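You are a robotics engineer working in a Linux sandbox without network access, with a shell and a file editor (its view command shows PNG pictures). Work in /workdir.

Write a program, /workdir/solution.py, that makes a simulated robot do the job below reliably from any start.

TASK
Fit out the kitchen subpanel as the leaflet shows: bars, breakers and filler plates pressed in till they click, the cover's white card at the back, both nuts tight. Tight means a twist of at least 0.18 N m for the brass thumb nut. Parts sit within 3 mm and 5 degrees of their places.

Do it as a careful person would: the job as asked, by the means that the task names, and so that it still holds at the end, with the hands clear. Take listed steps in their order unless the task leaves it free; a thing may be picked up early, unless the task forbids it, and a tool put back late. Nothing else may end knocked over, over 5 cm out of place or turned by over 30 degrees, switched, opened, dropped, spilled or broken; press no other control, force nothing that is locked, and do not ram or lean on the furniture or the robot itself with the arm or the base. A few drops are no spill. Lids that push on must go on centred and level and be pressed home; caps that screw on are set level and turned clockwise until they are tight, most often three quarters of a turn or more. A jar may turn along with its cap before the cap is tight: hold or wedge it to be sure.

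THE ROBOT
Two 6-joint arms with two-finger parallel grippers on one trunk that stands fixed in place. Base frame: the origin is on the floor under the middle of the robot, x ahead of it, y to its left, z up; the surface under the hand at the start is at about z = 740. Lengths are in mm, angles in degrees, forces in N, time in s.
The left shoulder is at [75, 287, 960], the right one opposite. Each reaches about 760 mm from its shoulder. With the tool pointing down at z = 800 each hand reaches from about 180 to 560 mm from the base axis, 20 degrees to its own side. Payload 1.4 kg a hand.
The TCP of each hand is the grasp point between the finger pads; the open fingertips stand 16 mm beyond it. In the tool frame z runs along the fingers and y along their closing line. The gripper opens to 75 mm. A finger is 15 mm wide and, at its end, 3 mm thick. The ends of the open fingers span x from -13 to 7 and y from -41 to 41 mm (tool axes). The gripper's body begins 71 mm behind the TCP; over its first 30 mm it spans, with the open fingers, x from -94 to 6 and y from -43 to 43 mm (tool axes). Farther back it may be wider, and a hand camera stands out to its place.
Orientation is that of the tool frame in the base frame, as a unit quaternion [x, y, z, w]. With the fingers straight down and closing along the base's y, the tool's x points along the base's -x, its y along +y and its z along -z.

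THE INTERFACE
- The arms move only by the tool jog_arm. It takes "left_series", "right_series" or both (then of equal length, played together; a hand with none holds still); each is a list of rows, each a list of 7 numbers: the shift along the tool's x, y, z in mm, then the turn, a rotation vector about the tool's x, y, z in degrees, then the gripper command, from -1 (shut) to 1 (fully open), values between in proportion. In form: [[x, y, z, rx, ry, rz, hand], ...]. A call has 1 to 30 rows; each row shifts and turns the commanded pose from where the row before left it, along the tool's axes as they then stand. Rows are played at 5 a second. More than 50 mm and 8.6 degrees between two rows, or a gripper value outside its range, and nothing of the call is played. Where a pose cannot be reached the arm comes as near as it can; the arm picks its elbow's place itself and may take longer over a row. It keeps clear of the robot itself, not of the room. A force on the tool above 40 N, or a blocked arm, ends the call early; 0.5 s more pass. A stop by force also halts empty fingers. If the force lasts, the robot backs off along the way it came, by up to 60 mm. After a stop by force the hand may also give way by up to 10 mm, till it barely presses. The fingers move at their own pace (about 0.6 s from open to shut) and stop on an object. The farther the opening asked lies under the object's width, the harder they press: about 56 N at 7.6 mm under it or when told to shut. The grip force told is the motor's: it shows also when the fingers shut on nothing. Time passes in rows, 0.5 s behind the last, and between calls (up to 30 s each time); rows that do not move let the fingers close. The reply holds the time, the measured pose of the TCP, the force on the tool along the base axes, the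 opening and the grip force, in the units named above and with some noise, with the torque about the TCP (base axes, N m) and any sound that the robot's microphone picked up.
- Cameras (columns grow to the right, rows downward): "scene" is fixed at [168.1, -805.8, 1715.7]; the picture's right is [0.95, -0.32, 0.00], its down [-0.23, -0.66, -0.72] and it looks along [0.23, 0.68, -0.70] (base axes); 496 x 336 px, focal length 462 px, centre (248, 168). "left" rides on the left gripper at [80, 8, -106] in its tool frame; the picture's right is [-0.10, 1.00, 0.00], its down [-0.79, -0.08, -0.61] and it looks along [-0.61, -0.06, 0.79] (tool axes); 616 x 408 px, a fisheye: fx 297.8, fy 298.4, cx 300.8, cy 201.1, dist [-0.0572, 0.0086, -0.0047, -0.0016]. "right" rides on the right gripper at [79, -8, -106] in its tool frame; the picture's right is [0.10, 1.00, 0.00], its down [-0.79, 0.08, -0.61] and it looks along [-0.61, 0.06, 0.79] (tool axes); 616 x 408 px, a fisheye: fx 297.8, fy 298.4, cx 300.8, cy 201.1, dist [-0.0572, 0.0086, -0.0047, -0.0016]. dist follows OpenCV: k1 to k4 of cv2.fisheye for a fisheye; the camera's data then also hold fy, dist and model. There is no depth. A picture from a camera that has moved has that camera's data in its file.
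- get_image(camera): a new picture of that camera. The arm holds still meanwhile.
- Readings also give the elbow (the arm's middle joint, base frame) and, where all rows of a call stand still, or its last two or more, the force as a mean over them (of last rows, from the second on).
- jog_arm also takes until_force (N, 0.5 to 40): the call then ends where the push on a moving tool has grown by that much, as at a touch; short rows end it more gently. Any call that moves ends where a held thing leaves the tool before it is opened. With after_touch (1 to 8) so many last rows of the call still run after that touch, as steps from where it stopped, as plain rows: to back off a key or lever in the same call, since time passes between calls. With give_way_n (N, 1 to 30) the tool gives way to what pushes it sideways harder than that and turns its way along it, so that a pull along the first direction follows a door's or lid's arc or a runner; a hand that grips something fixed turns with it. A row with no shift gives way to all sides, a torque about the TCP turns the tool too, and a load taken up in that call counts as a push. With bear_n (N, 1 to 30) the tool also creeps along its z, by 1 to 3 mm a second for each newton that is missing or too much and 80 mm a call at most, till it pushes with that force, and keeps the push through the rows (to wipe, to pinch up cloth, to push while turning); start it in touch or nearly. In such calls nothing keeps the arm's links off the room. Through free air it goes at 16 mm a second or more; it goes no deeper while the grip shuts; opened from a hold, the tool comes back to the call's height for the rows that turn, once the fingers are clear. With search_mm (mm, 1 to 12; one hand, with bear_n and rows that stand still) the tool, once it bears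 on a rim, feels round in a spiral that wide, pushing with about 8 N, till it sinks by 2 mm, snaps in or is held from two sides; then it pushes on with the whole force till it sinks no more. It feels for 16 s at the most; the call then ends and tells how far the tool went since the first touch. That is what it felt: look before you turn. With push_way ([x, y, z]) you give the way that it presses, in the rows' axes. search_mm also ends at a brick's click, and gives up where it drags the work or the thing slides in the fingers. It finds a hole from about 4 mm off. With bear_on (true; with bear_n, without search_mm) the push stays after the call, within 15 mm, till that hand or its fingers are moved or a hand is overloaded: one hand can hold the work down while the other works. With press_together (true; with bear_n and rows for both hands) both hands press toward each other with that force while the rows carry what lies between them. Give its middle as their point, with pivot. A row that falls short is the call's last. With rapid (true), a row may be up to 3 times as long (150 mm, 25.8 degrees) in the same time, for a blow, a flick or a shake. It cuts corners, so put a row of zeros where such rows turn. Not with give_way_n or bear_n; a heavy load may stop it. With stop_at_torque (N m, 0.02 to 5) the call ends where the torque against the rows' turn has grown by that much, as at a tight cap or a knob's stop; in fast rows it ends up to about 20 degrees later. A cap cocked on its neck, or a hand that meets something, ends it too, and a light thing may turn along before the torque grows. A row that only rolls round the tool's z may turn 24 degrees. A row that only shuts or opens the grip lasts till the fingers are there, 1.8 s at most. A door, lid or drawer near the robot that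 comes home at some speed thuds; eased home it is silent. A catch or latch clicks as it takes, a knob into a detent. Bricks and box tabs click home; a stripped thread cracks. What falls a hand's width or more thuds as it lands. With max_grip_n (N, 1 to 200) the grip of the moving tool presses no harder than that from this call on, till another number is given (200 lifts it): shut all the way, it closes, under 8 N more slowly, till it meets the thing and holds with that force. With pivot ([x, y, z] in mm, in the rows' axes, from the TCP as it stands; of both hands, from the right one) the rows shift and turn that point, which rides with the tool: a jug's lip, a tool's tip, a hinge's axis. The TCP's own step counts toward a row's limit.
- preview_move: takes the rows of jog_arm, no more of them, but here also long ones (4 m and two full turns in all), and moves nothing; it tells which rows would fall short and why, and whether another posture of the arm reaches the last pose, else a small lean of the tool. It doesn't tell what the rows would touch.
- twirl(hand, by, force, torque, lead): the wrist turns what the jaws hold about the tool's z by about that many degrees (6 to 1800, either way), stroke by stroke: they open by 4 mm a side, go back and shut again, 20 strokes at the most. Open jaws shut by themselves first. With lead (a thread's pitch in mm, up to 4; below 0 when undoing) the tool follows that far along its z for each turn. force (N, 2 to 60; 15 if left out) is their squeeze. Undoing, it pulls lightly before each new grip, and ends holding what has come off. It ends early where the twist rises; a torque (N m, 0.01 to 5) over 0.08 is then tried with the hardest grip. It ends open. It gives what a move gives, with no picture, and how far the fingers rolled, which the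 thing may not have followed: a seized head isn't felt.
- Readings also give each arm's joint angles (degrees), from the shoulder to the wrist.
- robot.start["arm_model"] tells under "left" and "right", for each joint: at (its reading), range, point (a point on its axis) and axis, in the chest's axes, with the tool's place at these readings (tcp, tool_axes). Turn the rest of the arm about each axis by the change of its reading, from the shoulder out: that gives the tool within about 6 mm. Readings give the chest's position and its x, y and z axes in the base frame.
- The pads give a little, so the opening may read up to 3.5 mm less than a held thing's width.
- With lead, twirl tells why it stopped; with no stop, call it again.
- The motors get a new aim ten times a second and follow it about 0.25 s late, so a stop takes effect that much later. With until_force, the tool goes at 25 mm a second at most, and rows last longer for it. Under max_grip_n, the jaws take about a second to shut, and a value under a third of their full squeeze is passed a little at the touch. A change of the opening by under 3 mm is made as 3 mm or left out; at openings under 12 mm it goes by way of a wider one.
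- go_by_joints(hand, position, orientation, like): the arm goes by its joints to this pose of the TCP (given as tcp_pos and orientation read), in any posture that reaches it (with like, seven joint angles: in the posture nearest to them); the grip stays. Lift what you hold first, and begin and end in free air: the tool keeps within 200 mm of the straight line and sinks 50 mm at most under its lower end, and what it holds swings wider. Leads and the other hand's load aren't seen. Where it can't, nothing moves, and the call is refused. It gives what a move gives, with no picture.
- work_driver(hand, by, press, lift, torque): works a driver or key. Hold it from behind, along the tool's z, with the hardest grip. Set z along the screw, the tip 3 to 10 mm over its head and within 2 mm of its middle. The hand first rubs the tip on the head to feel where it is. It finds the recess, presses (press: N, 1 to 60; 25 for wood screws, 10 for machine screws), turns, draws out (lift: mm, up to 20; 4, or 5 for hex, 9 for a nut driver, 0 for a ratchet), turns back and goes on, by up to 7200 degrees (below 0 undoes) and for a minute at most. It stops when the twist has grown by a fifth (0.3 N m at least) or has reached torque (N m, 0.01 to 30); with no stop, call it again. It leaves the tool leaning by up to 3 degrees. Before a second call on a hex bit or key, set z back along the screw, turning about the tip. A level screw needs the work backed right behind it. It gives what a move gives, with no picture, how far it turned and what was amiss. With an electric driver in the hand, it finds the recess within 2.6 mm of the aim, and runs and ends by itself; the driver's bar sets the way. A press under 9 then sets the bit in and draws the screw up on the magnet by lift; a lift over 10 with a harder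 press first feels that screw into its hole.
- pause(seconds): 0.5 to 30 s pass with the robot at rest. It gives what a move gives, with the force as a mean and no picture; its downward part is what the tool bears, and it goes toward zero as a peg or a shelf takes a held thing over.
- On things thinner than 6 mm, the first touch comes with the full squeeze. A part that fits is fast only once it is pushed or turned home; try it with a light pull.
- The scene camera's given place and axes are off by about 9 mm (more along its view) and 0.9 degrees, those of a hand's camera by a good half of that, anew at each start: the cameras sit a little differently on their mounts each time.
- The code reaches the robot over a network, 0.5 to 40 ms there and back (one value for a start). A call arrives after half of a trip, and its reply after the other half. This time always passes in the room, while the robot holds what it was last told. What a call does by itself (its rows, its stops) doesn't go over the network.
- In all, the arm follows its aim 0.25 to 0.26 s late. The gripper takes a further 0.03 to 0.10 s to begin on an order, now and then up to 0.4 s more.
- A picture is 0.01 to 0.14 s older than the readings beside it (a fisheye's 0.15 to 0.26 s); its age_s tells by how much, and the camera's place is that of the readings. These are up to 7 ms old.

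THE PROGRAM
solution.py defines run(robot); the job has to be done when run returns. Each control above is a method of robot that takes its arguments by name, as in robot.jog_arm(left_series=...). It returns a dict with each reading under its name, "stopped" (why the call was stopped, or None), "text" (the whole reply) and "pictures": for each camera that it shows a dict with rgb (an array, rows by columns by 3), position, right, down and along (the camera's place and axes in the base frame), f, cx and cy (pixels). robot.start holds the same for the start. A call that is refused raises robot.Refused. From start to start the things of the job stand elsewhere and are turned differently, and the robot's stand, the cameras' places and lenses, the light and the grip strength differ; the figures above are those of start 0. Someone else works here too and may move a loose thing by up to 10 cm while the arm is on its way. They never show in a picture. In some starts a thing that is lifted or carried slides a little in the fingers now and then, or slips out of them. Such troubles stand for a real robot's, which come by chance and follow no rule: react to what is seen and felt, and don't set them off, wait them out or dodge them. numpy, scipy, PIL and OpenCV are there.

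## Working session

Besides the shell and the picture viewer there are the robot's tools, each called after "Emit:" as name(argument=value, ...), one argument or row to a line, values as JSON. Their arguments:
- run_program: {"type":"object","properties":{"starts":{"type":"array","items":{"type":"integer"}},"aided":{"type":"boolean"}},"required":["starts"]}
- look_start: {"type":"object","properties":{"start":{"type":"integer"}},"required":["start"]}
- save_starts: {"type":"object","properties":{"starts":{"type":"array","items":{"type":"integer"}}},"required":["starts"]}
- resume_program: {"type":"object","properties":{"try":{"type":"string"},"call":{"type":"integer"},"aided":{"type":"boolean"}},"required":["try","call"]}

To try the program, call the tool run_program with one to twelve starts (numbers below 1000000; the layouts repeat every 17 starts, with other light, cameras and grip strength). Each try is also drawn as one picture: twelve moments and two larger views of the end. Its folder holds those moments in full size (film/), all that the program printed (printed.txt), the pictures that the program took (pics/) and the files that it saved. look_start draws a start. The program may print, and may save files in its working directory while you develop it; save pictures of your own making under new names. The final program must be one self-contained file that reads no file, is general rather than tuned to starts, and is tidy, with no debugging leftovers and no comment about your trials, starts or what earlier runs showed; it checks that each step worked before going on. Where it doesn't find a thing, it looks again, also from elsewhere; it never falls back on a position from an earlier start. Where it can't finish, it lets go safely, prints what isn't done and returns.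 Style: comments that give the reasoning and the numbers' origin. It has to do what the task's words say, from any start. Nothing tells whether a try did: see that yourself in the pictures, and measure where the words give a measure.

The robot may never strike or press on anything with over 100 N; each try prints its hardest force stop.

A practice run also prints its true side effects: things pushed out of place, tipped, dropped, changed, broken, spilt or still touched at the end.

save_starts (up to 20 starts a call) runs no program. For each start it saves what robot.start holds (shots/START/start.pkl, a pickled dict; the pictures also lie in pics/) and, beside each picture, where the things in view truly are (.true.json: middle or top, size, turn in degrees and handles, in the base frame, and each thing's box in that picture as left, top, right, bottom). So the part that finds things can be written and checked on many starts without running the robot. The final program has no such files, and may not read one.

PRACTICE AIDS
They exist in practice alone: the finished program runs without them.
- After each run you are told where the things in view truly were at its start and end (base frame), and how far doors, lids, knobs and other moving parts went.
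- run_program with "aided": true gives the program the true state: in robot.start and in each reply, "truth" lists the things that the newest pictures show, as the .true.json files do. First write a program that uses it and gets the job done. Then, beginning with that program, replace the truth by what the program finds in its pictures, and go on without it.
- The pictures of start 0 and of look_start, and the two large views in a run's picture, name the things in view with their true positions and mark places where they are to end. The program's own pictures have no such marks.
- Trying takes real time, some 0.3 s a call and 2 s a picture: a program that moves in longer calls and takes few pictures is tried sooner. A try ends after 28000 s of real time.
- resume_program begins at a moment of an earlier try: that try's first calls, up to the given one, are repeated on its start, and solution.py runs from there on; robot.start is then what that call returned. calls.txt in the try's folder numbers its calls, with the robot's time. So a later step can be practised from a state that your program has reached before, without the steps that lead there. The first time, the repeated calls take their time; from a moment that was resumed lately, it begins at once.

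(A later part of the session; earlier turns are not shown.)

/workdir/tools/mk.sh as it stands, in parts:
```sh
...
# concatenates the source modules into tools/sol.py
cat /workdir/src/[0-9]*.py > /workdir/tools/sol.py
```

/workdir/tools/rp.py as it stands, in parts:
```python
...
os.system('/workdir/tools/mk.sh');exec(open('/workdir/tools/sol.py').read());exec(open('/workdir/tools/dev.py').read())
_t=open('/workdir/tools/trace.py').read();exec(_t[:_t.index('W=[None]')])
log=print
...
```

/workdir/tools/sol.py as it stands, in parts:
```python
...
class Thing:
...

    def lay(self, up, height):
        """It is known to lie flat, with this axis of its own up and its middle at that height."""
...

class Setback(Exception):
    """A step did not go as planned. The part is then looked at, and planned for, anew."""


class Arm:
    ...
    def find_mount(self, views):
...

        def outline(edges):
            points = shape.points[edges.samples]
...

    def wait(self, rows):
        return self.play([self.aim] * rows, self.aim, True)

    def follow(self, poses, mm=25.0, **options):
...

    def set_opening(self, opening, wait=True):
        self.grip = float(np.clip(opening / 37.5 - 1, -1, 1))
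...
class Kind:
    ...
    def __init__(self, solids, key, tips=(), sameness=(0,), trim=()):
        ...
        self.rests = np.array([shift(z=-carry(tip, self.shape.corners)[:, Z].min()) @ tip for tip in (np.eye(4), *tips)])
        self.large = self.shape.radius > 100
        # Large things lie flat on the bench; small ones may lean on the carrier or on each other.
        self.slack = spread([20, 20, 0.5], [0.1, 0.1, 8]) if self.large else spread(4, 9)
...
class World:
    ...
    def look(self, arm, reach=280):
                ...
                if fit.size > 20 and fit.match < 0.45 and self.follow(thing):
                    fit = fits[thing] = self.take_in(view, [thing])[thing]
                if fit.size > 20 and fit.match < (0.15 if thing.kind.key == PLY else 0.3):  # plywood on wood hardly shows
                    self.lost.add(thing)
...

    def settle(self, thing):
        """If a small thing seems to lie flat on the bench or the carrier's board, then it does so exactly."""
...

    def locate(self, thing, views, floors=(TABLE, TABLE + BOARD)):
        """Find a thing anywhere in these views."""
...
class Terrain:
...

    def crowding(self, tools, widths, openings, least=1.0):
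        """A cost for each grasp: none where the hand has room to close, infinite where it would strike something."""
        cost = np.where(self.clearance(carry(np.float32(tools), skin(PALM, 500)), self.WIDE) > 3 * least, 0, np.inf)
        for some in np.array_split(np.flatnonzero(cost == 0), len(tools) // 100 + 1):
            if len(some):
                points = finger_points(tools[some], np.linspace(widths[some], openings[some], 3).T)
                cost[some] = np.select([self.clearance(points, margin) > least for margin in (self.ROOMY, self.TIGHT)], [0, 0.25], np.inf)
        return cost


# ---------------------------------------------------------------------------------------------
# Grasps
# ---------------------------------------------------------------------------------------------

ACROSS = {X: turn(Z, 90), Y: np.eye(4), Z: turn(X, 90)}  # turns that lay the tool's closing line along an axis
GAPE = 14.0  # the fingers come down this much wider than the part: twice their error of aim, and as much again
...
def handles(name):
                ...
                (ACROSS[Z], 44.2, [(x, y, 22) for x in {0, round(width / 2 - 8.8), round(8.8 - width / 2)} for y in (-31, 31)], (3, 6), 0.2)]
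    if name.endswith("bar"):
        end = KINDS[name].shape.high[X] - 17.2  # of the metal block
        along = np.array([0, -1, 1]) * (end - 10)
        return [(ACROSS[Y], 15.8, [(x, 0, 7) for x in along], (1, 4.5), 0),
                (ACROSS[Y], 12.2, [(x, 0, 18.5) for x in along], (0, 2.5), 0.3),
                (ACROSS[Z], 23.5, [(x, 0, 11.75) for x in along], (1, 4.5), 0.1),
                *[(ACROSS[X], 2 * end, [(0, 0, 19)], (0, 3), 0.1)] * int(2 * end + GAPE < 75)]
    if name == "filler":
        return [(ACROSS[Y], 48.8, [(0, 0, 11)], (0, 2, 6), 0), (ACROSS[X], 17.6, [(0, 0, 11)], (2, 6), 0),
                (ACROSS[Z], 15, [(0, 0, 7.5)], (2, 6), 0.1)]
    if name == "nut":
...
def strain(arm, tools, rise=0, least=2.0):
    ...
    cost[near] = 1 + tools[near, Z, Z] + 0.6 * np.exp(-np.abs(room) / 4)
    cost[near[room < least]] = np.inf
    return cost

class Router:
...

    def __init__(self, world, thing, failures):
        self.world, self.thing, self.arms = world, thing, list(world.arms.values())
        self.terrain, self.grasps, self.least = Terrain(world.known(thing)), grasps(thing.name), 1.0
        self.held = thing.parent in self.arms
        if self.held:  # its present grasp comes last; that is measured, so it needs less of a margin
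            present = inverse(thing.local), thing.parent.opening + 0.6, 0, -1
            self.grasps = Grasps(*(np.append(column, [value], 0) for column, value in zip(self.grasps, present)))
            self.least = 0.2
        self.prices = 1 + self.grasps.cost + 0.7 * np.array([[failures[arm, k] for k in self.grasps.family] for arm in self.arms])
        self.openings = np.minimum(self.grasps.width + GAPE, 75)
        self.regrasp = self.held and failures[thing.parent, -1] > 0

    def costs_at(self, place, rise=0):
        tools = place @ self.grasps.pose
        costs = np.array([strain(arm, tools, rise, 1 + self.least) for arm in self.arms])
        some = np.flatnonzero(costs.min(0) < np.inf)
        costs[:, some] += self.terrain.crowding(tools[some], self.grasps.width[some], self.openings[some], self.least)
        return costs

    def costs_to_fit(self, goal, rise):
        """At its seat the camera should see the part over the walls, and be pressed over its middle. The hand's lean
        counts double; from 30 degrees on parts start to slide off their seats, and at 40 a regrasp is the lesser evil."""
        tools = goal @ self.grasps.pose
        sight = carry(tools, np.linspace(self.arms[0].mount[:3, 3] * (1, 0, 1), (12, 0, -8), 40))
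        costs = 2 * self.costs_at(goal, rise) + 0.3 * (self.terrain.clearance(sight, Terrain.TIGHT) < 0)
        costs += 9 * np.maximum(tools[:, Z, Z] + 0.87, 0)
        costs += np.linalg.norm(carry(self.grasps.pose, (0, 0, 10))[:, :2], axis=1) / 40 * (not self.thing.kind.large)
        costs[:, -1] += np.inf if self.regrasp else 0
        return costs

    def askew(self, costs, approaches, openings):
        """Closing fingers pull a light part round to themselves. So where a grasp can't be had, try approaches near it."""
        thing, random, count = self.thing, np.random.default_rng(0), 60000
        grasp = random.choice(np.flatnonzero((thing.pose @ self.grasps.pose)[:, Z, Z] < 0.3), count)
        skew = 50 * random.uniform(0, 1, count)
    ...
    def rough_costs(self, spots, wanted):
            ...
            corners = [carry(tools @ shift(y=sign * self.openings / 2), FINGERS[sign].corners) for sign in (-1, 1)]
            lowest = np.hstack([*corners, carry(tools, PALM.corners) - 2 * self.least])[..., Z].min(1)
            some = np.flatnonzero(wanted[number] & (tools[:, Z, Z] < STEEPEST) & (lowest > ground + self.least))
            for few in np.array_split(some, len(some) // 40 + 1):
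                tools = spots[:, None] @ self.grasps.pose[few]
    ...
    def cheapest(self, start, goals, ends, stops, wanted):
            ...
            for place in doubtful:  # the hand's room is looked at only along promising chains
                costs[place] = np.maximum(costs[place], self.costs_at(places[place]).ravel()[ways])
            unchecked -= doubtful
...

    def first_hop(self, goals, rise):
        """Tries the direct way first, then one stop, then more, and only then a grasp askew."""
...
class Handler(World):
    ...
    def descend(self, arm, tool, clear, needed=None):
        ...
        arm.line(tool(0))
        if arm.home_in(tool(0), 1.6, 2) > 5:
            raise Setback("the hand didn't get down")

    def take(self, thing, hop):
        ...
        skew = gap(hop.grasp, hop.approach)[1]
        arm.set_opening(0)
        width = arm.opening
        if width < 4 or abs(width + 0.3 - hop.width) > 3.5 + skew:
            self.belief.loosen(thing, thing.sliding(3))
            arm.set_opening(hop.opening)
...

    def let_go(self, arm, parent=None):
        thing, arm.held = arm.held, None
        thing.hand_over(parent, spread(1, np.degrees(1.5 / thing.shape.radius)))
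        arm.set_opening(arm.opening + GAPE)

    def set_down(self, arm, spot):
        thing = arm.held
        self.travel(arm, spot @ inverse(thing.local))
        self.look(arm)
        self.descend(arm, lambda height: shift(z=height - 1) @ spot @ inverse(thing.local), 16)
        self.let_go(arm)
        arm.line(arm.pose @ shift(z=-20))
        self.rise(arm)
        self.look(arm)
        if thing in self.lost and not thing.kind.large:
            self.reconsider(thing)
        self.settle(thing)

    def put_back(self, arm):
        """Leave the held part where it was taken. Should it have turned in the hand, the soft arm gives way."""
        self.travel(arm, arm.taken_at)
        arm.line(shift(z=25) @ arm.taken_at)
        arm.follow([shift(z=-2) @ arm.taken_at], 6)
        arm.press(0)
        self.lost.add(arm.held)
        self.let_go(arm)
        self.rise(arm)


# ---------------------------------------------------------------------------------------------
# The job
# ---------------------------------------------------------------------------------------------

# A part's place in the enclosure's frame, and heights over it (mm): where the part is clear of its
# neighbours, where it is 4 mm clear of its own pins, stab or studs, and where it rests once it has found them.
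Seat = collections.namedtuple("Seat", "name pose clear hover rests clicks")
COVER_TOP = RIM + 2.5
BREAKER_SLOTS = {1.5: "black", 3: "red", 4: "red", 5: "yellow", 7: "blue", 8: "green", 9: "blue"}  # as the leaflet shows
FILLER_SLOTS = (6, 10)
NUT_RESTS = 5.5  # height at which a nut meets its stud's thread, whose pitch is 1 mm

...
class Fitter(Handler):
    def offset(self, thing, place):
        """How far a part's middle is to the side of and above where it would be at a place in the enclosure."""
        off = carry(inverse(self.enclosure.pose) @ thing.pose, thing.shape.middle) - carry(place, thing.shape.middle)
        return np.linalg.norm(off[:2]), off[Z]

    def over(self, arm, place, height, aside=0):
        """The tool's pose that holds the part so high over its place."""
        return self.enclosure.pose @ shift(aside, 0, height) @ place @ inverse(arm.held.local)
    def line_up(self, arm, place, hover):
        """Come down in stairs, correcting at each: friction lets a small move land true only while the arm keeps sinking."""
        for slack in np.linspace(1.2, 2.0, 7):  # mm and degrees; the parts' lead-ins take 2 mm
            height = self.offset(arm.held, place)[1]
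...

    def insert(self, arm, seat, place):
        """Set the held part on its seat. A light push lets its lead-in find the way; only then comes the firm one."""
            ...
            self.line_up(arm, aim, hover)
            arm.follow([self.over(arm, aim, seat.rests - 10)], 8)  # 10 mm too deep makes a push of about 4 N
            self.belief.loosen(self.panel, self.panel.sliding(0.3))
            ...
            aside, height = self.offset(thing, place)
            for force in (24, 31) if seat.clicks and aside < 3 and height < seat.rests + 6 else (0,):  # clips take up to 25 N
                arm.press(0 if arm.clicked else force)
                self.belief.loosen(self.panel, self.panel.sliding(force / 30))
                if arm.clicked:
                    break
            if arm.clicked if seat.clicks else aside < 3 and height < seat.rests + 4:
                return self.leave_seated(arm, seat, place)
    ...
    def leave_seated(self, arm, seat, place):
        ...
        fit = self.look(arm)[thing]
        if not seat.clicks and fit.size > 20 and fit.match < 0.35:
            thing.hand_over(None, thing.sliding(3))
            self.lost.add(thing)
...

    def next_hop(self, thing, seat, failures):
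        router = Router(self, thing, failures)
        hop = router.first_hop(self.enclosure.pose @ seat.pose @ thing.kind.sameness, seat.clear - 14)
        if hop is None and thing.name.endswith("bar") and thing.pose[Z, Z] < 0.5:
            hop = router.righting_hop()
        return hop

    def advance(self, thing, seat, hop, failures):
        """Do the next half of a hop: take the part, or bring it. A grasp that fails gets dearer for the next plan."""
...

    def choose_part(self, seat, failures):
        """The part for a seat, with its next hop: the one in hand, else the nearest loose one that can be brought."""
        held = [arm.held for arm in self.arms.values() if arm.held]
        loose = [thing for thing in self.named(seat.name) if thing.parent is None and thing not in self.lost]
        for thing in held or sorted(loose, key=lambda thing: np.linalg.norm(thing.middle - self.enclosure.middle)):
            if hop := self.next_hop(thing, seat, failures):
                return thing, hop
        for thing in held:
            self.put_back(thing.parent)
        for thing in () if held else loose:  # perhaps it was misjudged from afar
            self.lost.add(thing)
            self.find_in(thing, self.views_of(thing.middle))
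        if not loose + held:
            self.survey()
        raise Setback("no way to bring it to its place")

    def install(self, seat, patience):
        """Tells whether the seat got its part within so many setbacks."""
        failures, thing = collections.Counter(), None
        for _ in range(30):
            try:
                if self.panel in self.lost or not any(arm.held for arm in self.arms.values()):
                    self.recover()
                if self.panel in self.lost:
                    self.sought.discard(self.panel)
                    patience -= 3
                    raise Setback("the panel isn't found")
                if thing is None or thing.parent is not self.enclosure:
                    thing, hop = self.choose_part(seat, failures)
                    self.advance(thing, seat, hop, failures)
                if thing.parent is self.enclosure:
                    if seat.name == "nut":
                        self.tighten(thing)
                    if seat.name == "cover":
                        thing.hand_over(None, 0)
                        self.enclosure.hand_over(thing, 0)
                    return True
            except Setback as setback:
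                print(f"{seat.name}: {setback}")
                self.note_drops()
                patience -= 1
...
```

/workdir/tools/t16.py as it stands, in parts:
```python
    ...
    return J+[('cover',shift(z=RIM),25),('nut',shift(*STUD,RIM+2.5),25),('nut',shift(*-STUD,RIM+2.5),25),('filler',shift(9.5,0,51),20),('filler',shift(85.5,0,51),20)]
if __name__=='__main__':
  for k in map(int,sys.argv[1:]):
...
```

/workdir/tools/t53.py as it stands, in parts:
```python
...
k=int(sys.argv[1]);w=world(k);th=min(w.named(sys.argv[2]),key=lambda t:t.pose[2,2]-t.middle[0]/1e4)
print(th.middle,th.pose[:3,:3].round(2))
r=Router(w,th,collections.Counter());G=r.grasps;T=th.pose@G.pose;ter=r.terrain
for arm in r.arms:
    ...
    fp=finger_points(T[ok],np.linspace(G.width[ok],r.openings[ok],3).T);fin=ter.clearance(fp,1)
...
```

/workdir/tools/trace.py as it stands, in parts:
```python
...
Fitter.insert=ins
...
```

```bash
cd /workdir; cat > /tmp/e2.py <<'EOF'
import sys
sys.path.insert(0,'/workdir/tools'); from ed import ed
ed('60').rep('''    def wait(self, rows):
        return self.play([self.aim] * rows, self.aim, True)
''','''    def wait(self, rows, **options):
        return self.play([self.aim] * rows, self.aim, True, **options)
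''').between('    def set_opening(','    def outline(','''    def set_opening(self, opening, squeeze=FULL_GRIP, wait=True):
        self.grip = float(np.clip(opening / 37.5 - 1, -1, 1))
        # A jolt as the fingers meet or leave a part may stop them once.
        if wait and not any(self.wait(1, max_grip_n=squeeze) for _ in range(2)):
            raise Setback("the fingers are stopped by force")

    def press(self, force, rock=0.0):
        """Push the held part straight down with that force, rocking it by so many degrees, then ease off altogether.

        The joints are springs. Each is aimed past its place by the torque that the push asks of it, which
        leaves no force to the side; a command that simply lay deeper would shove the enclosure about.
        """
        frames, about = joint_frames(self.base, self.angles), carry(self.read @ self.held.local, self.held.shape.middle)
        levers = np.array([twist_map(frame, about)[Z, 3 + axis] for frame, axis in zip(frames, JOINT_AXES)]) / 1000
        shares = np.r_[np.linspace(0.3, 1, 8), np.ones(12 if rock else 3), 0.7, 0.4, 0.15, 0, 0] if force else np.zeros(2)
        angles = self.angles - np.degrees(np.outer(shares, force * levers / STIFFNESS))
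        axes = turn(Z, 45 * np.arange(len(shares)))[:, :3, X] * np.radians(rock) * (shares[:, None] == 1)
        path = nudge(np.c_[0 * axes, axes], about) @ tool_pose(self.base, np.clip(angles, JOINT_LOW, JOINT_HIGH))
        self.play(list(path), self.aim, True, **{"max_grip_n": FULL_GRIP} if force else {})

''').rep('''

class Setback(Exception):''','''FULL_GRIP, LIGHT_GRIP = 200, 20  # N; what slips from a hard grip is shot across the bench, so parts are carried lightly


class Setback(Exception):''').save()

ed('70').rep('''        self.large = self.shape.radius > 100
''','''        self.all_rests = (self.rests[:, None] @ self.sameness).reshape(-1, 4, 4)
        self.large = self.shape.radius > 100
''').rep('''                    fit = fits[thing] = self.take_in(view, [thing])[thing]
''','''                    fits.update(self.take_in(view, [other for other in self.known() if other.root is thing]))
                    fit = fits[thing]
''').between('    def settle(','    def locate(','''    def ground(self, thing):
        """The height of what lies under a thing's middle."""
        depth = cast(thing.middle, np.array([[0, 0, -1.0]]), [other for other in self.found() if other.root is not thing])[0]
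        return max(thing.middle[Z] - depth[0], TABLE)

    def settle(self, thing):
        """If a loose thing seems to lie flat on what is under it, or on the carrier's board, then it does so exactly."""
        doubt, rest = np.diag(self.belief.doubt(thing.twist_rows(thing.middle))) ** 0.5, thing.nearest_rest()
        lean = np.abs(thing.pose[:2, :3] @ rest[Z, :3]) / (3 * doubt[[4, 3]] + 1.3 / thing.shape.radius)
        for floor in (self.ground(thing), TABLE + BOARD) if thing.parent is None and lean.max() < 1 else ():
            if abs(floor + carry(rest, thing.shape.middle)[Z] - thing.middle[Z]) < 3 * doubt[Z] + 2:
                return thing.lay(rest, floor)

''').save()

ed('50').between('    def lay(',None,'''    def nearest_rest(self):
        """Of its poses at rest on the ground, the one that has it most nearly the same way up."""
        return self.kind.all_rests[(self.kind.all_rests[:, Z, :3] @ self.pose[Z, :3]).round(3).argmax()]

    def lay(self, rest, floor):
        """It is known to lie flat on a floor of that height, the same way up as in this pose."""
        rows, up = self.twist_rows(self.middle), self.pose[:3, :3] @ rest[Z, :3]
        drop = self.middle[Z] - floor - carry(rest, self.shape.middle)[Z]
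        self.belief.measure(rows[2:5], [-drop, up[Y], -up[X]], [0.2, 0.004, 0.004])


''').save()

e=ed('80')
e.between('    def crowding(','\n\n# ----','''    def crowding(self, tools, widths, openings, least=1.0):
        """A cost for each grasp: none where the hand has room to close, infinite where it would strike something.

        least is the height that the fingers must keep, for all grasps or for each; the hand's body keeps thrice that.
        """
        least = np.broadcast_to(least, len(tools))
        room = self.clearance(carry(np.float32(tools), skin(PALM, 500)), self.WIDE)
        cost = np.where(room > np.maximum(3 * least, 0.5), 0, np.inf)
        for some in np.array_split(np.flatnonzero(cost == 0), len(tools) // 100 + 1):
            if len(some):
                points = finger_points(tools[some], np.linspace(widths[some], openings[some], 3).T)
                clear = [self.clearance(points, margin) > least[some] for margin in (self.ROOMY, self.TIGHT)]
                cost[some] = np.select(clear, [0, 0.25], np.inf)
        return cost
''')
e.between('    if name.endswith("bar"):','    if name == "filler":','''    if name.endswith("bar"):
        hole = KINDS[name].shape.high[X] - 7
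        along = np.array([0, -1, 1]) * (hole - 20)
        ends = [(ACROSS[X], 2 * hole - 20.4, [(0, 0, 19)], (0, 3), 0.1), (ACROSS[X], 2 * hole - 16.2, [(0, 0, 11)], (2, 5), 0.2)]
        return [(ACROSS[Y], 15.8, [(x, 0, 7) for x in along], (1, 4.5), 0),
                (ACROSS[Y], 12.2, [(x, 0, 18.5) for x in along], (0, 2.5), 0.3),
                (ACROSS[Z], 23.5, [(x, 0, 11.75) for x in along], (1, 4.5), 0.1),
                (ACROSS[Z], 7.6, [(x, 0, 3.8) for x in (-hole - 2, hole + 2)], (1, 4.5), 0.4),
                *[handle for handle in ends if handle[1] < 66]]
''')
e.rep('''    cost[near[room < least]] = np.inf
''','''    cost[near[room < np.broadcast_to(least, len(tools))[near]]] = np.inf
''')
e.between('    def __init__(self, world, thing, failures)','    def askew(','''    def __init__(self, world, thing, failures):
        self.world, self.thing, self.arms = world, thing, list(world.arms.values())
        self.terrain, self.grasps = Terrain(world.known(thing)), grasps(thing.name)
        self.held = thing.parent in self.arms
        if self.held:  # its present grasp comes last
            present = inverse(thing.local), thing.parent.opening + 0.6, 0, -1
            self.grasps = Grasps(*(np.append(column, [value], 0) for column, value in zip(self.grasps, present)))
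        self.prices = 1 + self.grasps.cost + 0.7 * np.array([[failures[arm, k] for k in self.grasps.family] for arm in self.arms])
        self.openings = np.minimum(self.grasps.width + GAPE, 75)
        self.regrasp = self.held and failures[thing.parent, -1] > 0
        # The present grasp is measured, so it needs less of a margin. Setting down, its fingers may even meet the
        # ground first, which lets the part drop a few mm.
        self.margins = np.where(self.grasps.family < 0, 0.2, 1.0)
        self.ground_margins = np.where(self.grasps.family < 0, -3.0, 1.0)

    def costs_at(self, place, least, rise=0):
        tools = place @ self.grasps.pose
        costs = np.array([strain(arm, tools, rise, 1 + self.margins) for arm in self.arms])
        some = np.flatnonzero(costs.min(0) < np.inf)
        costs[:, some] += self.terrain.crowding(tools[some], self.grasps.width[some], self.openings[some], least[some])
        return costs

    def costs_to_fit(self, goal, rise):
        """At its seat the camera should see the part over the walls, and be pressed over its middle. The hand's lean
        counts double; from 30 degrees on parts start to slide off their seats, and at 40 a regrasp is the lesser evil."""
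        tools = goal @ self.grasps.pose
        sight = carry(tools, np.linspace(self.arms[0].mount[:3, 3] * (1, 0, 1), (12, 0, -8), 40))
        costs = 2 * self.costs_at(goal, self.margins, rise) + 0.3 * (self.terrain.clearance(sight, Terrain.TIGHT) < 0)
        costs += 9 * np.maximum(tools[:, Z, Z] + 0.87, 0)
        costs += np.linalg.norm(carry(self.grasps.pose, (0, 0, 10))[:, :2], axis=1) / 40 * (not self.thing.kind.large)
        costs[:, -1] += np.inf if self.regrasp else 0
        return costs

''')
e.rep('''            lowest = np.hstack([*corners, carry(tools, PALM.corners) - 2 * self.least])[..., Z].min(1)
            some = np.flatnonzero(wanted[number] & (tools[:, Z, Z] < STEEPEST) & (lowest > ground + self.least))
''','''            lowest = np.hstack([*corners, carry(tools, PALM.corners) - 2])[..., Z].min(1)
            some = np.flatnonzero(wanted[number] & (tools[:, Z, Z] < STEEPEST) & (lowest > ground + self.ground_margins))
''').rep('self.costs_at(places[place]).ravel()','self.costs_at(places[place], self.ground_margins).ravel()')
e.between('    def first_hop(',None,'''    def first_hop(self, goals, ends):
        """Tries the direct way first, then one stop, then more, and only then a grasp askew or a longer drop."""
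        thing, stops = self.thing, []
        if not np.isfinite(ends).any():
            return None
        start = np.full(self.prices.shape, np.inf) if self.held else self.costs_at(thing.pose, self.margins, 15)
        if self.held:
            start[self.arms.index(thing.parent), -1] = 0
        approaches, openings = np.array([self.grasps.pose] * 2), np.array([self.openings] * 2)
        for scope, enough in enumerate((3, 5.5, 8, np.inf)):
            if scope == 1:  # it is set down upright, or lying as it does now
                stops = [self.spots(rest) for rest in np.unique([np.eye(4), thing.nearest_rest()], axis=0)]
            if scope == 3 and self.held:
                self.ground_margins[-1] = -9
            elif scope == 3 and not thing.kind.large:
                self.askew(start, approaches, openings)
            wanted = (np.minimum(start, np.min(ends, 0)) < np.inf) | (scope > 1)
            price, way, target, final = self.cheapest(start, goals, ends, stops, wanted)
            if price < enough:
                grasp, width, _, family = (column[way[1]] for column in self.grasps)
                return Hop(self.arms[way[0]], grasp, approaches[way], width, openings[way], family, target, final)
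        return None

    def hop_to_seat(self, goals, rise):
        return self.first_hop(goals, [self.costs_to_fit(goal, rise) for goal in goals])

    def hop_upright(self):
        """The long bar, if on its side, offers no faces by which to stand it up: a finger would be under it.
        It is let go with one edge on the ground, 24 degrees short of upright (it would topple from 32), and
        falls the rest of the way. The lower finger opens against the ground, and the soft arm gives way."""
        leans = [shift(y=8 * k, z=1) @ turn(X, -24 * k) @ shift(y=-8 * k) for k in (-1, 1)]
        goals = (self.spots(np.eye(4))[0][:100, None] @ leans).reshape(-1, 4, 4)
        hop = self.first_hop(goals, [self.costs_at(goal, self.ground_margins - 8) for goal in goals])
        return hop and hop._replace(final=False)

    def hop_to_board(self):
        """Onto a roomy spot on the carrier, where it can stay."""
        goals, fees = self.spots(np.eye(4))
        goals = goals[(np.abs(goals[:, Z, 3] - TABLE - BOARD) < 2) & (fees < fees.min(initial=9) + 0.25)][:60]
        hop = self.first_hop(goals, [self.costs_at(goal, self.ground_margins) for goal in goals])
        return hop and hop._replace(final=False)


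''').save()

e=ed('85')
e.rep('''        if arm.home_in(tool(0), 1.6, 2) > 5:
''','''        if arm.home_in(tool(0), 1.6, 2) > (12 if arm.held else 5):  # a part may be left a little off, or let drop
''').rep('''        arm.set_opening(0)
        width = arm.opening
        if width < 4 or abs(width + 0.3 - hop.width) > 3.5 + skew:
''','''        arm.set_opening(0, FULL_GRIP if thing.kind.large else LIGHT_GRIP)
        width = arm.opening
        if width < 4 or abs(width + 0.3 - hop.width) > 5 + skew / 5:
''').between('    def let_go(',None,'''    def let_go(self, arm, parent=None):
        thing, arm.held = arm.held, None
        thing.hand_over(parent, spread(1, np.degrees(1.5 / thing.shape.radius)))
        if parent is None:  # it falls onto its nearest stable face, and its middle swings aside as it does
            rest = thing.nearest_rest()
            swing = 8 * np.linalg.norm(thing.pose[:2, :3] @ rest[Z, :3])
            self.belief.loosen(thing, thing.doubt_in(shift(*thing.middle), spread([swing, swing, 100], [20, 20, 0])))
            thing.lay(rest, self.ground(thing))
            self.belief.loosen(thing, spread(0.7, np.degrees(1 / thing.shape.radius)))
        arm.set_opening(arm.opening + GAPE)

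    def set_down(self, arm, spot):
        thing = arm.held
        self.travel(arm, spot @ inverse(thing.local))
        self.look(arm)
        self.descend(arm, lambda height: shift(z=height - 1) @ spot @ inverse(thing.local), 16)
        arm.press(0)
        self.let_go(arm)
        arm.line(arm.pose @ shift(z=-20))
        self.rise(arm)
        self.look(arm)
        if thing in self.lost and not thing.kind.large:
            self.reconsider(thing)
        self.settle(thing)

    def put_back(self, arm):
        """Leave the held part where it was taken. Should it have turned in the hand, the soft arm gives way."""
        if arm.held:
            self.travel(arm, arm.taken_at)
            arm.line(shift(z=25) @ arm.taken_at)
            arm.follow([shift(z=-2) @ arm.taken_at], 6, may_stop=True)
            arm.press(0)
            self.lost.add(arm.held)
            self.let_go(arm)
            self.rise(arm)

    # ----- carrying on after setbacks

    def note(self, setback):
        print(f"Setback: {setback}")
        for arm in self.arms.values():
            if arm.held and arm.opening < 4:
                self.lost.add(arm.held)
                self.insist(self.let_go, arm, tries=1)

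    def insist(self, action, *arguments, tries=3):
        for _ in range(tries):
            try:
                return action(*arguments)
            except Setback as setback:
                self.note(setback)

    def persist(self, step, patience):
        """Repeat a step till it tells that it is done, or till it has met so many setbacks; then empty the hands."""
        failures = collections.Counter()
        for _ in range(30):
            try:
                if self.panel in self.lost or not any(arm.held for arm in self.arms.values()):
                    self.recover()
                if self.panel in self.lost:
                    self.sought.discard(self.panel)
                    patience -= 3
                    raise Setback("the panel isn't found")
                if step(failures):
                    return True
            except Setback as setback:
                self.note(setback)
                patience -= 1
                if patience < 0:
                    break
        for arm in self.arms.values():
            self.insist(self.put_back, arm)
        return False


''').save()

e=ed('90')
e.between('    def offset(','    def over(','''    def offset(self, thing, place):
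        """How far a part's foot is at the most to the side of its place in the enclosure, and how high its middle is over it."""
        foot = np.vstack([thing.shape.middle, thing.shape.corners[thing.shape.corners[:, Z] < 0.5]])
        off = carry(inverse(self.enclosure.pose) @ thing.pose, foot) - carry(place, foot)
        return np.linalg.norm(off[1:, :2], axis=1).max(), off[0, Z]

''')
e.between('        for slack in np.linspace(1.2','    def insert(','''        for slack in np.linspace(1.3, 2.4, 12):  # the parts' lead-ins take 2 mm
            height = self.offset(arm.held, place)[1]
            if height < hover + 1:
                height = hover + 22
                arm.line(self.over(arm, place, height))
            height = np.clip(height - 4, hover - 1, hover + 9)
            arm.line(self.over(arm, place, height))
            self.check(arm, self.panel)
            aside, height = self.offset(arm.held, place)
            # The cover's holes have no lead-in, so it mustn't drift on the last stretch.
            if aside < slack and (height < hover + 2.5 or arm.held is not self.cover):
                return

''')
e.rep('''seat.rests - 10)], 8)''','''seat.rests - 10)], 5)''')
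e.rep('''            for force in (24, 31) if seat.clicks and aside < 3 and height < seat.rests + 6 else (0,):  # clips take up to 25 N
                arm.press(0 if arm.clicked else force)
''','''            # Clips take up to 25 N. A part that is two degrees aslant doesn't click, so the second push rocks it.
            for force, rock in ((24, 0), (30, 2.5)) if seat.clicks and aside < 4 and height < seat.rests + 6 else ((0, 0),):
                arm.press(*(0, 0) if arm.clicked else (force, rock))
''').rep('if arm.clicked if seat.clicks else aside < 3 and','if arm.clicked if seat.clicks else aside < 4 and')
e.rep('''        if not seat.clicks and fit.size > 20 and fit.match < 0.35:
''','''        if not arm.clicked if seat.clicks else fit.size > 20 and fit.match < 0.35:
''')
e.between('    def next_hop(','    def advance(','''    def next_hop(self, thing, seat, failures):
        router = Router(self, thing, failures)
        hop = router.hop_to_seat(self.enclosure.pose @ seat.pose @ thing.kind.sameness, seat.clear - 14)
        if hop is None and thing.name.endswith("bar") and thing.pose[Z, Z] < 0.5:
            hop = router.hop_upright()
        return hop

''')
e.between('    def choose_part(',None,'''    def choose_part(self, seat, failures):
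        """The part for a seat, with its next hop: the one in hand, else the nearest loose one that can be brought."""
        held = [arm.held for arm in self.arms.values() if arm.held]
        loose = [thing for thing in self.named(seat.name) if thing.parent is None and thing not in self.lost]
        for thing in held or sorted(loose, key=lambda thing: np.linalg.norm(thing.middle - self.enclosure.middle)):
            if thing.name == seat.name and (hop := self.next_hop(thing, seat, failures)):
                return thing, hop
        failures["plan"] += 1
        for thing in held:
            self.put_back(thing.parent)
        for thing in () if held else loose:  # perhaps it was misjudged from afar
            self.lost.add(thing)
            self.find_in(thing, self.views_of(thing.middle))
        if not loose + held and failures["plan"] == 1:
            self.survey()
        raise Setback(f"no way to bring a {seat.name} to its place")

    def occupant(self, seat):
        return next((thing for thing in self.named(seat.name) if thing.parent is self.enclosure
                     and np.linalg.norm((thing.local - seat.pose)[:2, 3]) < 9), None)

    def install(self, seat, failures):
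        """One step toward getting the seat its part; tells whether that is done."""
        if not self.occupant(seat):
            self.advance(*self.choose_part(seat, failures), seat, failures)
        thing = self.occupant(seat)
        if thing and seat.name == "nut":
            self.tighten(thing)
        if thing is self.cover:
            thing.hand_over(None, 0)
            self.enclosure.hand_over(thing, 0)
        return thing is not None

    def shut_in(self, thing):
        """Whether the panel, once its cover is on, would keep both hands from a loose thing that lies close behind it."""
        if thing in self.lost or np.abs(carry(inverse(self.enclosure.pose), thing.middle)[:2]).max() > 300:
            return False
        router = Router(self, thing, collections.Counter())
        router.terrain = Terrain([Body(self.cover.shape, self.enclosure.pose @ shift(z=RIM + 5))])
        return np.isinf(router.costs_at(thing.pose, router.margins, 15)).all()

    def fetch(self, thing, failures):
        """One step toward bringing out a thing that would be shut in; tells whether that is done."""
        if thing.parent is None and not self.shut_in(thing):
            return True
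        hop = Router(self, thing, failures).hop_to_board()
        if hop is None:
            raise Setback(f"no way to fetch the {thing.name}")
        self.advance(thing, hop, None, failures)
        return False

    def work(self):
        """Gives the seats that are left empty. Within a step the order is free, so a part that is hemmed in may wait."""
        self.insist(self.survey)
        if self.enclosure in self.lost:
            return sum(leaflet_steps(1), [])
        for thing in self.named("nut") + self.named("filler"):
            self.persist(functools.partial(self.fetch, thing), 3)
        outward = self.enclosure.middle - self.nearest_arm(self.enclosure.middle).base[:3, 3]
        steps = leaflet_steps(1 if outward[:2] @ self.enclosure.pose[:2, X] > 0 else -1)
        while steps:
            for patience in (3, 6):
                steps[0] = [seat for seat in steps[0] if not self.persist(functools.partial(self.install, seat), patience)]
            if steps[0]:
                break
            steps.pop(0)
        return sum(steps, [])


def run(robot):
    fitter = Fitter(robot)
    missing = fitter.work()
    for arm in fitter.arms.values():
        fitter.insist(fitter.park, arm)
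    print("Not done: " + ", ".join(seat.name for seat in missing) if missing else "The subpanel is fitted out.")
''').rep('def advance(self, thing, seat, hop, failures)','def advance(self, thing, hop, seat, failures)').save()

t=ed('trace.py')
t.between("wrap(Fitter,'install'","wrap(Fitter,'longest_stroke'","""def _nm(s): return s.func.__name__+' '+s.args[0].name
wrap(Handler,'persist',lambda w,s,p:(log('INSTALL' if 'install' in _nm(s) else 'FETCH',s.args[0].name,stamp(),'%dMB'%(resource.getrusage(0).ru_maxrss/1024)),checkpoint(w,s.args[0].name)),lambda w,x,r,s,p:r or log('FAILED',_nm(s)))
""").rep("lambda a,f:a.pose,lambda a,x,r,f:log","lambda a,f,*k:a.pose,lambda a,x,r,f,*k:log").rep("lambda w,a:log('  PUT BACK',stamp())","lambda w,a:a.held and log('  PUT BACK',stamp())").save()
t=ed('t16.py')
t.between("if __name__",None,'''def hops_for(w,th,plan,s):
    for n in range(7):
        r=Router(w,th,collections.Counter());h=plan(r);up=0
        if not h and 'bar' in th.name and th.pose[2,2]<.5: h=r.hop_upright();s+=' RIGHT';up=1
        if not h: return False,s+' NOPLAN'
        s+=' %s%d[t%d>%d%s]'%(h.arm.side[0].upper(),h.family,tl(th.pose@h.approach),tl(h.target@h.grasp),' sk%d'%gap(h.grasp,h.approach)[1] if gap(h.grasp,h.approach)[0]>0.01 else '');H[0]+=1
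        th.local=h.target
        if up and h.target[2,2]>.8: th.local=shift(*h.target[:2,3],h.target[2,3]-4.2)@turn(Z,heading(h.target[:3,0]))
        if h.final or 'FETCH' in s and abs(h.target[2,3]-749)<2: return True,s
        s+='(%d,%d,%d)'%tuple(th.pose[:3,3])
    return False,s+' LOOP'
if __name__=='__main__':
  for k in map(int,sys.argv[1:]):
    w=world(k);E=w.enclosure;t0=time.time();print('== layout',k);H=[0];J=job(w);again=0
    for th in w.named('nut')+w.named('filler'):
        if Fitter.shut_in(w,th): print(hops_for(w,th,lambda r:r.hop_to_board(),'FETCH '+th.name)[1],th.middle)
    while J:
        name,S,rise=J.pop(0)
        for th in sorted((t for t in w.named(name) if t.parent is None),key=lambda t:np.linalg.norm(t.middle-E.middle)):
            t1=time.time();ok,s=hops_for(w,th,lambda r:r.hop_to_seat(E.pose@S@th.kind.sameness,rise),'%-8s'%name[:8])
            print(s,'%.1fs'%(time.time()-t1),flush=True)
            if ok: break
        same=[j for j in J if j[0].split()[-1]==name.split()[-1]]
        if not ok and same and again<3: J.insert(len(same),(name,S,rise));again+=1;continue
        th.local,th.parent=S,E
    print('hops',H[0],'%.0fs'%(time.time()-t0))
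''').save()
EOF
python3 /tmp/e2.py; tools/mk.sh; cd tools; bash pp.sh; cat ../v/p1.txt ../v/p2.txt | grep -E "==|NOPLAN|RIGHT|sk|hops|Error|line|FETCH|LOOP"
```

```text
== layout 0
FETCH nut L7[t54>49 sk16] [442.8  85.3 756.5]
nut      NOPLAN 4.0s
nut      NOPLAN 3.8s
hops 20 24s
== layout 1
hops 15 3s
== layout 2
blue bre L2[t6>10 sk26](435,453,751) L0[t50>40](406,473,742) L1[t0>0] 2.2s
hops 18 7s
== layout 3
ground b R4[t40>40 sk3](587,-307,757) R4[t50>40](359,-56,740) L4[t10>10] 1.4s
hops 27 9s
== layout 4
ground b R2[t44>50 sk4](395,-44,748) L2[t10>10](418,319,750) L4[t49>40](411,331,742) L4[t10>10] 2.2s
hops 28 8s
== layout 5
hops 15 3s
== layout 6
hops 17 5s
== layout 7
ground b R3[t41>50 sk7](620,-34,757) L4[t40>40](403,445,748) L4[t49>40](388,455,740) L4[t0>0] 2.6s
nut      L1[t24>24 sk5](379,119,752) L2[t49>40] 2.8s
hops 25 10s
== layout 8
ground b R2[t48>50 sk38](357,110,748) R4[t50>40](361,60,740) L4[t10>10] 1.2s
hops 24 6s
== layout 9
blue bre NOPLAN 3.0s
blue bre NOPLAN 2.3s
hops 24 17s
== layout 10
hops 18 5s
== layout 11
hops 23 6s
== layout 12
hops 17 3s
== layout 13
FETCH nut L8[t41>40 sk2] [513.6 278.5 756.5]
neutral  NOPLAN 0.1s
neutral  NOPLAN 0.1s
nut      NOPLAN 2.5s
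nut      NOPLAN 3.6s
hops 21 12s
== layout 14
neutral  RIGHT L2[t10>66](438,679,742) L0[t0>0] 2.4s
hops 24 7s
== layout 15
hops 19 6s
== layout 16
hops 19 4s
```

```bash
cd /workdir/tools; python3 - <<'EOF'
from ed import ed
ed('80').between('    def hop_to_board(',None,'''    def hop_into_the_open(self):
        """To a roomy spot where it can stay: neither on the enclosure or the cover, nor close to them."""
        goals, fees = self.spots(np.eye(4))
        away = [np.linalg.norm(goals[:, :2, 3] - other.middle[:2], axis=1) > other.shape.radius + 40
                for other in (self.world.enclosure, self.world.cover)]
        goals = goals[[k for k in np.argsort(fees) if away[0][k] and away[1][k]][:60]]
        hop = self.first_hop(goals, [self.costs_at(goal, self.ground_margins) for goal in goals])
        return hop and hop._replace(final=False)


''').save()
ed('90').rep('hop_to_board','hop_into_the_open').save()
ed('t16.py').rep('hop_to_board','hop_into_the_open').rep("'FETCH' in s and abs(h.target[2,3]-749)<2","'FETCH' in s and not Fitter.shut_in(w,th)").save()
EOF
python3 t16.py 0 13 | grep -E "FETCH|NOPL|nut"; cat > t54.py <<'EOF'
exec(open('t16.py').read().split("def hops_for")[0])
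k=int(sys.argv[1]);w,V=load(k);ims=[]
P=np.array(eval(sys.argv[2]),float)
sc=[]
for v in V:
    c=carry(inverse(v.pose),P);px=v.project(c)
    if v.clear[v.cells(px)]: sc.append((np.linalg.norm(c),v,px))
for d,v,px in sorted(sc,key=lambda s:s[0])[:4]:
    im=cv2.getRectSubPix(v.image[...,::-1].copy(),(200,200),tuple(map(float,px)));ims.append(cv2.resize(im,None,fx=2.2,fy=2.2,interpolation=cv2.INTER_CUBIC))
cv2.imwrite('../v/a.png',np.hstack(ims))
EOF
python3 t54.py 9 "(228,-100,756)"
```

```text
FETCH nut L7[t54>49 sk16](442,85,748) R0[t20>20] [ 581.8 -194.4  757. ]
nut      R11[t30>30] 0.4s
nut      R6[t10>10](385,51,798) L0[t0>0] 2.3s
FETCH nut L8[t46>50 sk5] [641.6  26.4 757. ]
neutral  NOPLAN 0.1s
neutral  NOPLAN 0.1s
nut      L0[t40>40] 0.4s
nut      R8[t10>10](368,-71,749) L10[t0>0] 2.1s[ WARN:0@0.999] global loadsave.cpp:1063 imwrite_ Unsupported depth image for selected encoder is fallbacked to CV_8U.
```

View /workdir/v/a.png

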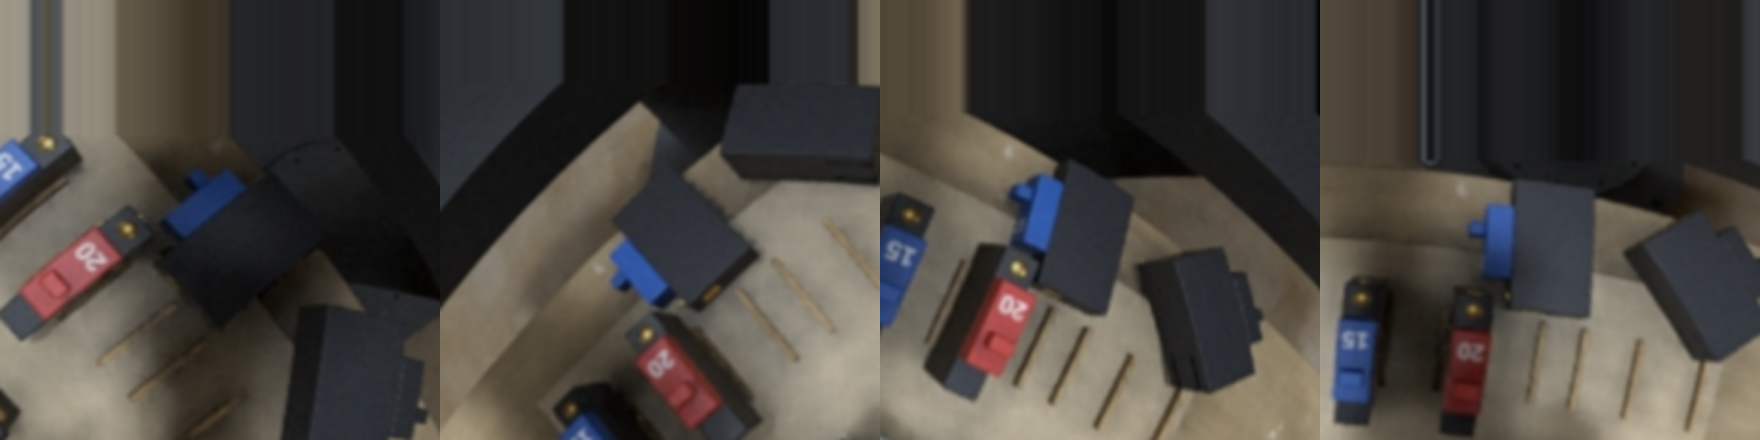

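```bash
cd /workdir/tools; python3 - <<'EOF'
from ed import ed
ed('t53.py').rep("print(th.middle","""for o in w.named('breaker'):
    if o is not th and len(sys.argv)>3: o.local=None
print(th.middle""").rep("for i in np.argsort(-np.minimum(palm,fin))[:12]:","for i in [i for f in range(12) for i in [j for j in np.argsort(-np.minimum(palm,fin)) if G.family[ok[j]]==f][:3]]:").rep("G=r.grasps;","G=r.grasps;print(np.bincount(G.family));").save()
EOF
python3 t53.py 9 "blue breaker" 1; python3 - <<'EOF'
exec(open('t16.py').read().split("def hops_for")[0])
w=world(13);th=w.named('neutral bar')[0];print(th.middle);r=Router(w,th,collections.Counter())
for g in w.enclosure.pose@shift(0,66,4)@th.kind.sameness:
  T=g@r.grasps.pose
  for arm in r.arms:
    st=strain(arm,T,25);ok=np.flatnonzero(st<np.inf);print(g[:3,3],arm.side,len(ok))
    if not len(ok): continue
    G=r.grasps;ter=r.terrain
    palm=ter.clearance(carry(np.float32(T[ok]),skin(PALM,500)),10)
    fp=finger_points(T[ok],np.linspace(G.width[ok],r.openings[ok],3).T);fin=ter.clearance(fp,1)
    for i in np.argsort(-np.minimum(palm,fin))[:6]: print('  fam',G.family[ok[i]],'tilt%.0f'%tl(T[ok[i]]),'palm %.0f fin %.1f'%(palm[i],fin[i]),arm.motor_angles(T[ok[i]]).round(),G.pose[ok[i],:3,3].round())
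EOF
```

```text
[ 223.  -121.5  755.7] [[-0.2 -1.   0.1]
 [-0.  -0.1 -1. ]
 [ 1.  -0.2  0. ]]
[110 288  80  66]
left 40 of 97
  fam 0 tilt11 palm -22 -22 fin -62.5 [-75.  64. -35. -32.  11. -12.] [ 222. -141.  768.]
  fam 0 tilt11 palm -24 -24 fin -63.6 [-75.  65. -35. -32.  11. -12.] [ 222. -141.  766.]
  fam 2 tilt1 palm 18 18 fin 5.3 [-63.  54. -16. -38.   1.  66.] [ 231. -116.  770.]
  fam 2 tilt9 palm 30 30 fin 4.5 [-59.  60. -25. -31.  -8.  62.] [ 234. -116.  769.]
  fam 2 tilt19 palm 56 56 fin 3.8 [-56.  68. -36. -21. -17.  58.] [ 236. -116.  769.]
  fam 3 tilt1 palm -20 -20 fin -91.8 [-78.  47.   1. -48.   1. -98.] [ 192. -112.  762.]
  fam 3 tilt41 palm -73 -73 fin -92.8 [-83.  47.   4. -54.  41.  85.] [ 184. -112.  759.]
  fam 3 tilt1 palm -23 -23 fin -94.8 [-78.  47.   1. -48.   1. -98.] [ 192. -112.  759.]
right 73 of 97
  fam 0 tilt32 palm -34 -33 fin -65.3 [  38.    2.   76. -104.   18.   53.] [ 222. -147.  767.]
  fam 0 tilt41 palm -39 -38 fin -67.2 [  30.    3.   80. -112.   31.   59.] [ 222. -147.  769.]
  fam 0 tilt41 palm -43 -41 fin -69.0 [  29.    5.   80. -114.   31.   60.] [ 223. -149.  765.]
  fam 2 tilt1 palm 18 18 fin 5.3 [ 41.  22.  41. -64.  -1. -38.] [ 231. -116.  770.]
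  fam 2 tilt9 palm 30 30 fin 4.5 [ 38.  30.  33. -55.   5. -34.] [ 234. -116.  769.]
  fam 2 tilt19 palm 56 56 fin 3.8 [ 35.  38.  23. -45.  10. -30.] [ 236. -116.  769.]
  fam 3 tilt41 palm -73 -73 fin -92.8 [ 75.  12.  69. -96. -38. -67.] [ 184. -112.  759.]
  fam 3 tilt11 palm -38 -38 fin -97.0 [ 73.  13.  65. -81. -10. 110.] [ 190. -112.  762.]
  fam 3 tilt11 palm -41 -41 fin -97.9 [ 73.  14.  65. -82. -10. 110.] [ 190. -112.  759.]
[598.9 -14.6 763.2]
[596.6 243.  744. ] left 0
[596.6 243.  744. ] right 0
[596.6 243.  744. ] left 0
[596.6 243.  744. ] right 0
```

```bash
cd /workdir/tools; python3 - <<'EOF'
from ed import ed
ed('60').rep('''        shares = np.r_[np.linspace(0.3, 1, 8), np.ones(12 if rock else 3), 0.7, 0.4, 0.15, 0, 0] if force else np.zeros(2)
''','''        shares = np.r_[np.linspace(0.3, 1, 8), np.ones(12 if rock else 3), 0.7, 0.4, 0.15, 0, 0]
''').rep('''True, **{"max_grip_n": FULL_GRIP} if force else {})
''','''True, max_grip_n=FULL_GRIP)
''').rep('''    def press(self, force, rock=0.0):''','''    def ease(self):
        """Bring the command back to where the tool has got to, so that it bears on nothing."""
        self.play([self.read] * 2, self.aim, True)

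    def press(self, force, rock):''').save()
ed('85').rep('arm.press(0)','arm.ease()',2).save()
e=ed('90')
e.between("            # Clips take up to 25 N.","            if arm.clicked if seat.clicks","""            arm.ease()
            # Clips take up to 25 N. A part that is two degrees aslant doesn't click, so the second push rocks it.
            for force, rock in ((24, 0), (30, 2.5)):
                if seat.clicks and not arm.clicked and aside < 4 and height < seat.rests + 6:
                    arm.press(force, rock)
                    self.belief.loosen(self.panel, self.panel.sliding(force / 30))
""")
e.rep('''    def shut_in(''','''    def within_easy_reach(self, seat):
        """Whether some grasp gets a part to the seat with the hand leaning 30 degrees at most, and the joints with room."""
        goals = self.enclosure.pose @ seat.pose @ KINDS[seat.name].sameness[:2]
        tools = (goals[:, None] @ grasps(seat.name).pose).reshape(-1, 4, 4)
        return any(np.isfinite(strain(arm, tools[tools[:, Z, Z] < -0.86], seat.clear, 3)).any() for arm in self.arms.values())

    def draw_near(self, seats, failures):
        """If a seat is far off, hook the shut fingers behind a wall of the open enclosure and pull it up to 45 mm nearer."""
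        enclosure, arm = self.enclosure, self.nearest_arm(self.enclosure.middle)
        if self.panel is not enclosure or failures["pull"] > 1 or all(map(self.within_easy_reach, seats)):
            return True
        around, terrain = Terrain([other for other in self.known() if other.root is not enclosure]), Terrain(self.known())
        outward, foot = unit((enclosure.middle - arm.base[:3, 3])[:2]), carry(enclosure.pose, skin(enclosure.shape))
        # The fingers' flat front starts 6 mm from the wall and reaches 25 mm below its rim.
        hooks = turn(Z, [0, 90, 180, 270]) @ shift(14 - enclosure.shape.high[[X, Y, X, Y]], 0, RIM - 25 + FINGER_TIP) @ DOWN
        for hook in sorted(hooks, key=lambda hook: (enclosure.pose @ hook)[:2, X] @ outward)[:2]:
            tools, way = enclosure.pose @ hook @ shift([0, 51]), (enclosure.pose @ hook)[:3, X] * (1, 1, 0)
            if (way[:2] @ outward < -0.4 and around.clearance(foot + 45 * way, around.ROOMY) > -2
                    and strain(arm, tools).max() + terrain.crowding(tools[:1], np.zeros(1), np.zeros(1))[0] < np.inf):
                break
        else:
            return True
        failures["pull"] += 1
        self.rise(arm)
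        arm.set_opening(0, wait=False)
        self.travel(arm, tools[0])
        self.check(arm, enclosure)
        self.descend(arm, lambda height: shift(z=height) @ enclosure.pose @ hook, 32, enclosure)
        arm.follow([enclosure.pose @ hook @ shift(51)], 5)
        arm.ease()
        pulled = (arm.pose - enclosure.pose @ hook)[:3, 3] @ way - 6
        enclosure.local = shift(*max(pulled, 0) * way) @ enclosure.local
        self.belief.loosen(enclosure, enclosure.sliding(5))
        arm.line(shift(z=40) @ enclosure.pose @ hook)
        self.rise(arm)
        self.look(arm)
        arm.set_opening(75)
        return False

    def shut_in(''')
e.rep('''            for patience in (3, 6):
''','''            for patience in (3, 6):
                self.persist(functools.partial(self.draw_near, sum(steps, [])), 1)
''').save()
t=ed('trace.py')
t.between("def _nm(s)","wrap(Fitter,'longest_stroke'","""def _nm(s): return s.func.__name__.upper()+' '+getattr(s.args[0],'name','')
wrap(Handler,'persist',lambda w,s,p:'INSTALL' in _nm(s) and (log(_nm(s),stamp(),'%dMB'%(resource.getrusage(0).ru_maxrss/1024)),checkpoint(w,s.args[0].name)),lambda w,x,r,s,p:r or log('FAILED',_nm(s)))
wrap(Fitter,'draw_near',lambda w,*a:w.enclosure.pose,lambda w,x,r,*a:r or log('PULLED',stamp(),s6(w.enclosure.pose@inverse(x),x[:3,3])))
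wrap(Fitter,'fetch',None,lambda w,x,r,th,f:r or log('FETCH',stamp(),where(th)))
""").save()
EOF
./mk.sh; python3 - <<'EOF'
exec(open('t16.py').read().split("def hops_for")[0])
for k in range(17):
    w=world(k);S=sum(leaflet_steps(1),[]);out=[];E=w.enclosure;P=E.local
    for d in (0,30,45,90):
        E.local=shift(*-d*unit(P[:2,3]-(60,300)))@P
        out.append([s.name[:7] for s in S if not Fitter.within_easy_reach(w,s)])
    print(k,np.linalg.norm(P[:2,3]-(60,300)).round(),out)
EOF
```

```text
0 420.0 [[], [], [], []]
1 393.0 [[], [], [], []]
2 323.0 [[], [], [], []]
3 455.0 [[], [], [], []]
4 433.0 [[], [], [], []]
5 338.0 [[], [], [], []]
6 364.0 [[], [], [], []]
7 459.0 [[], [], [], []]
8 425.0 [[], [], [], []]
9 357.0 [[], [], [], []]
10 383.0 [[], [], [], []]
11 387.0 [[], [], [], []]
12 396.0 [[], [], [], []]
13 475.0 [['neutral'], [], [], []]
14 406.0 [[], [], [], []]
15 352.0 [[], [], [], []]
16 438.0 [[], [], [], []]
```

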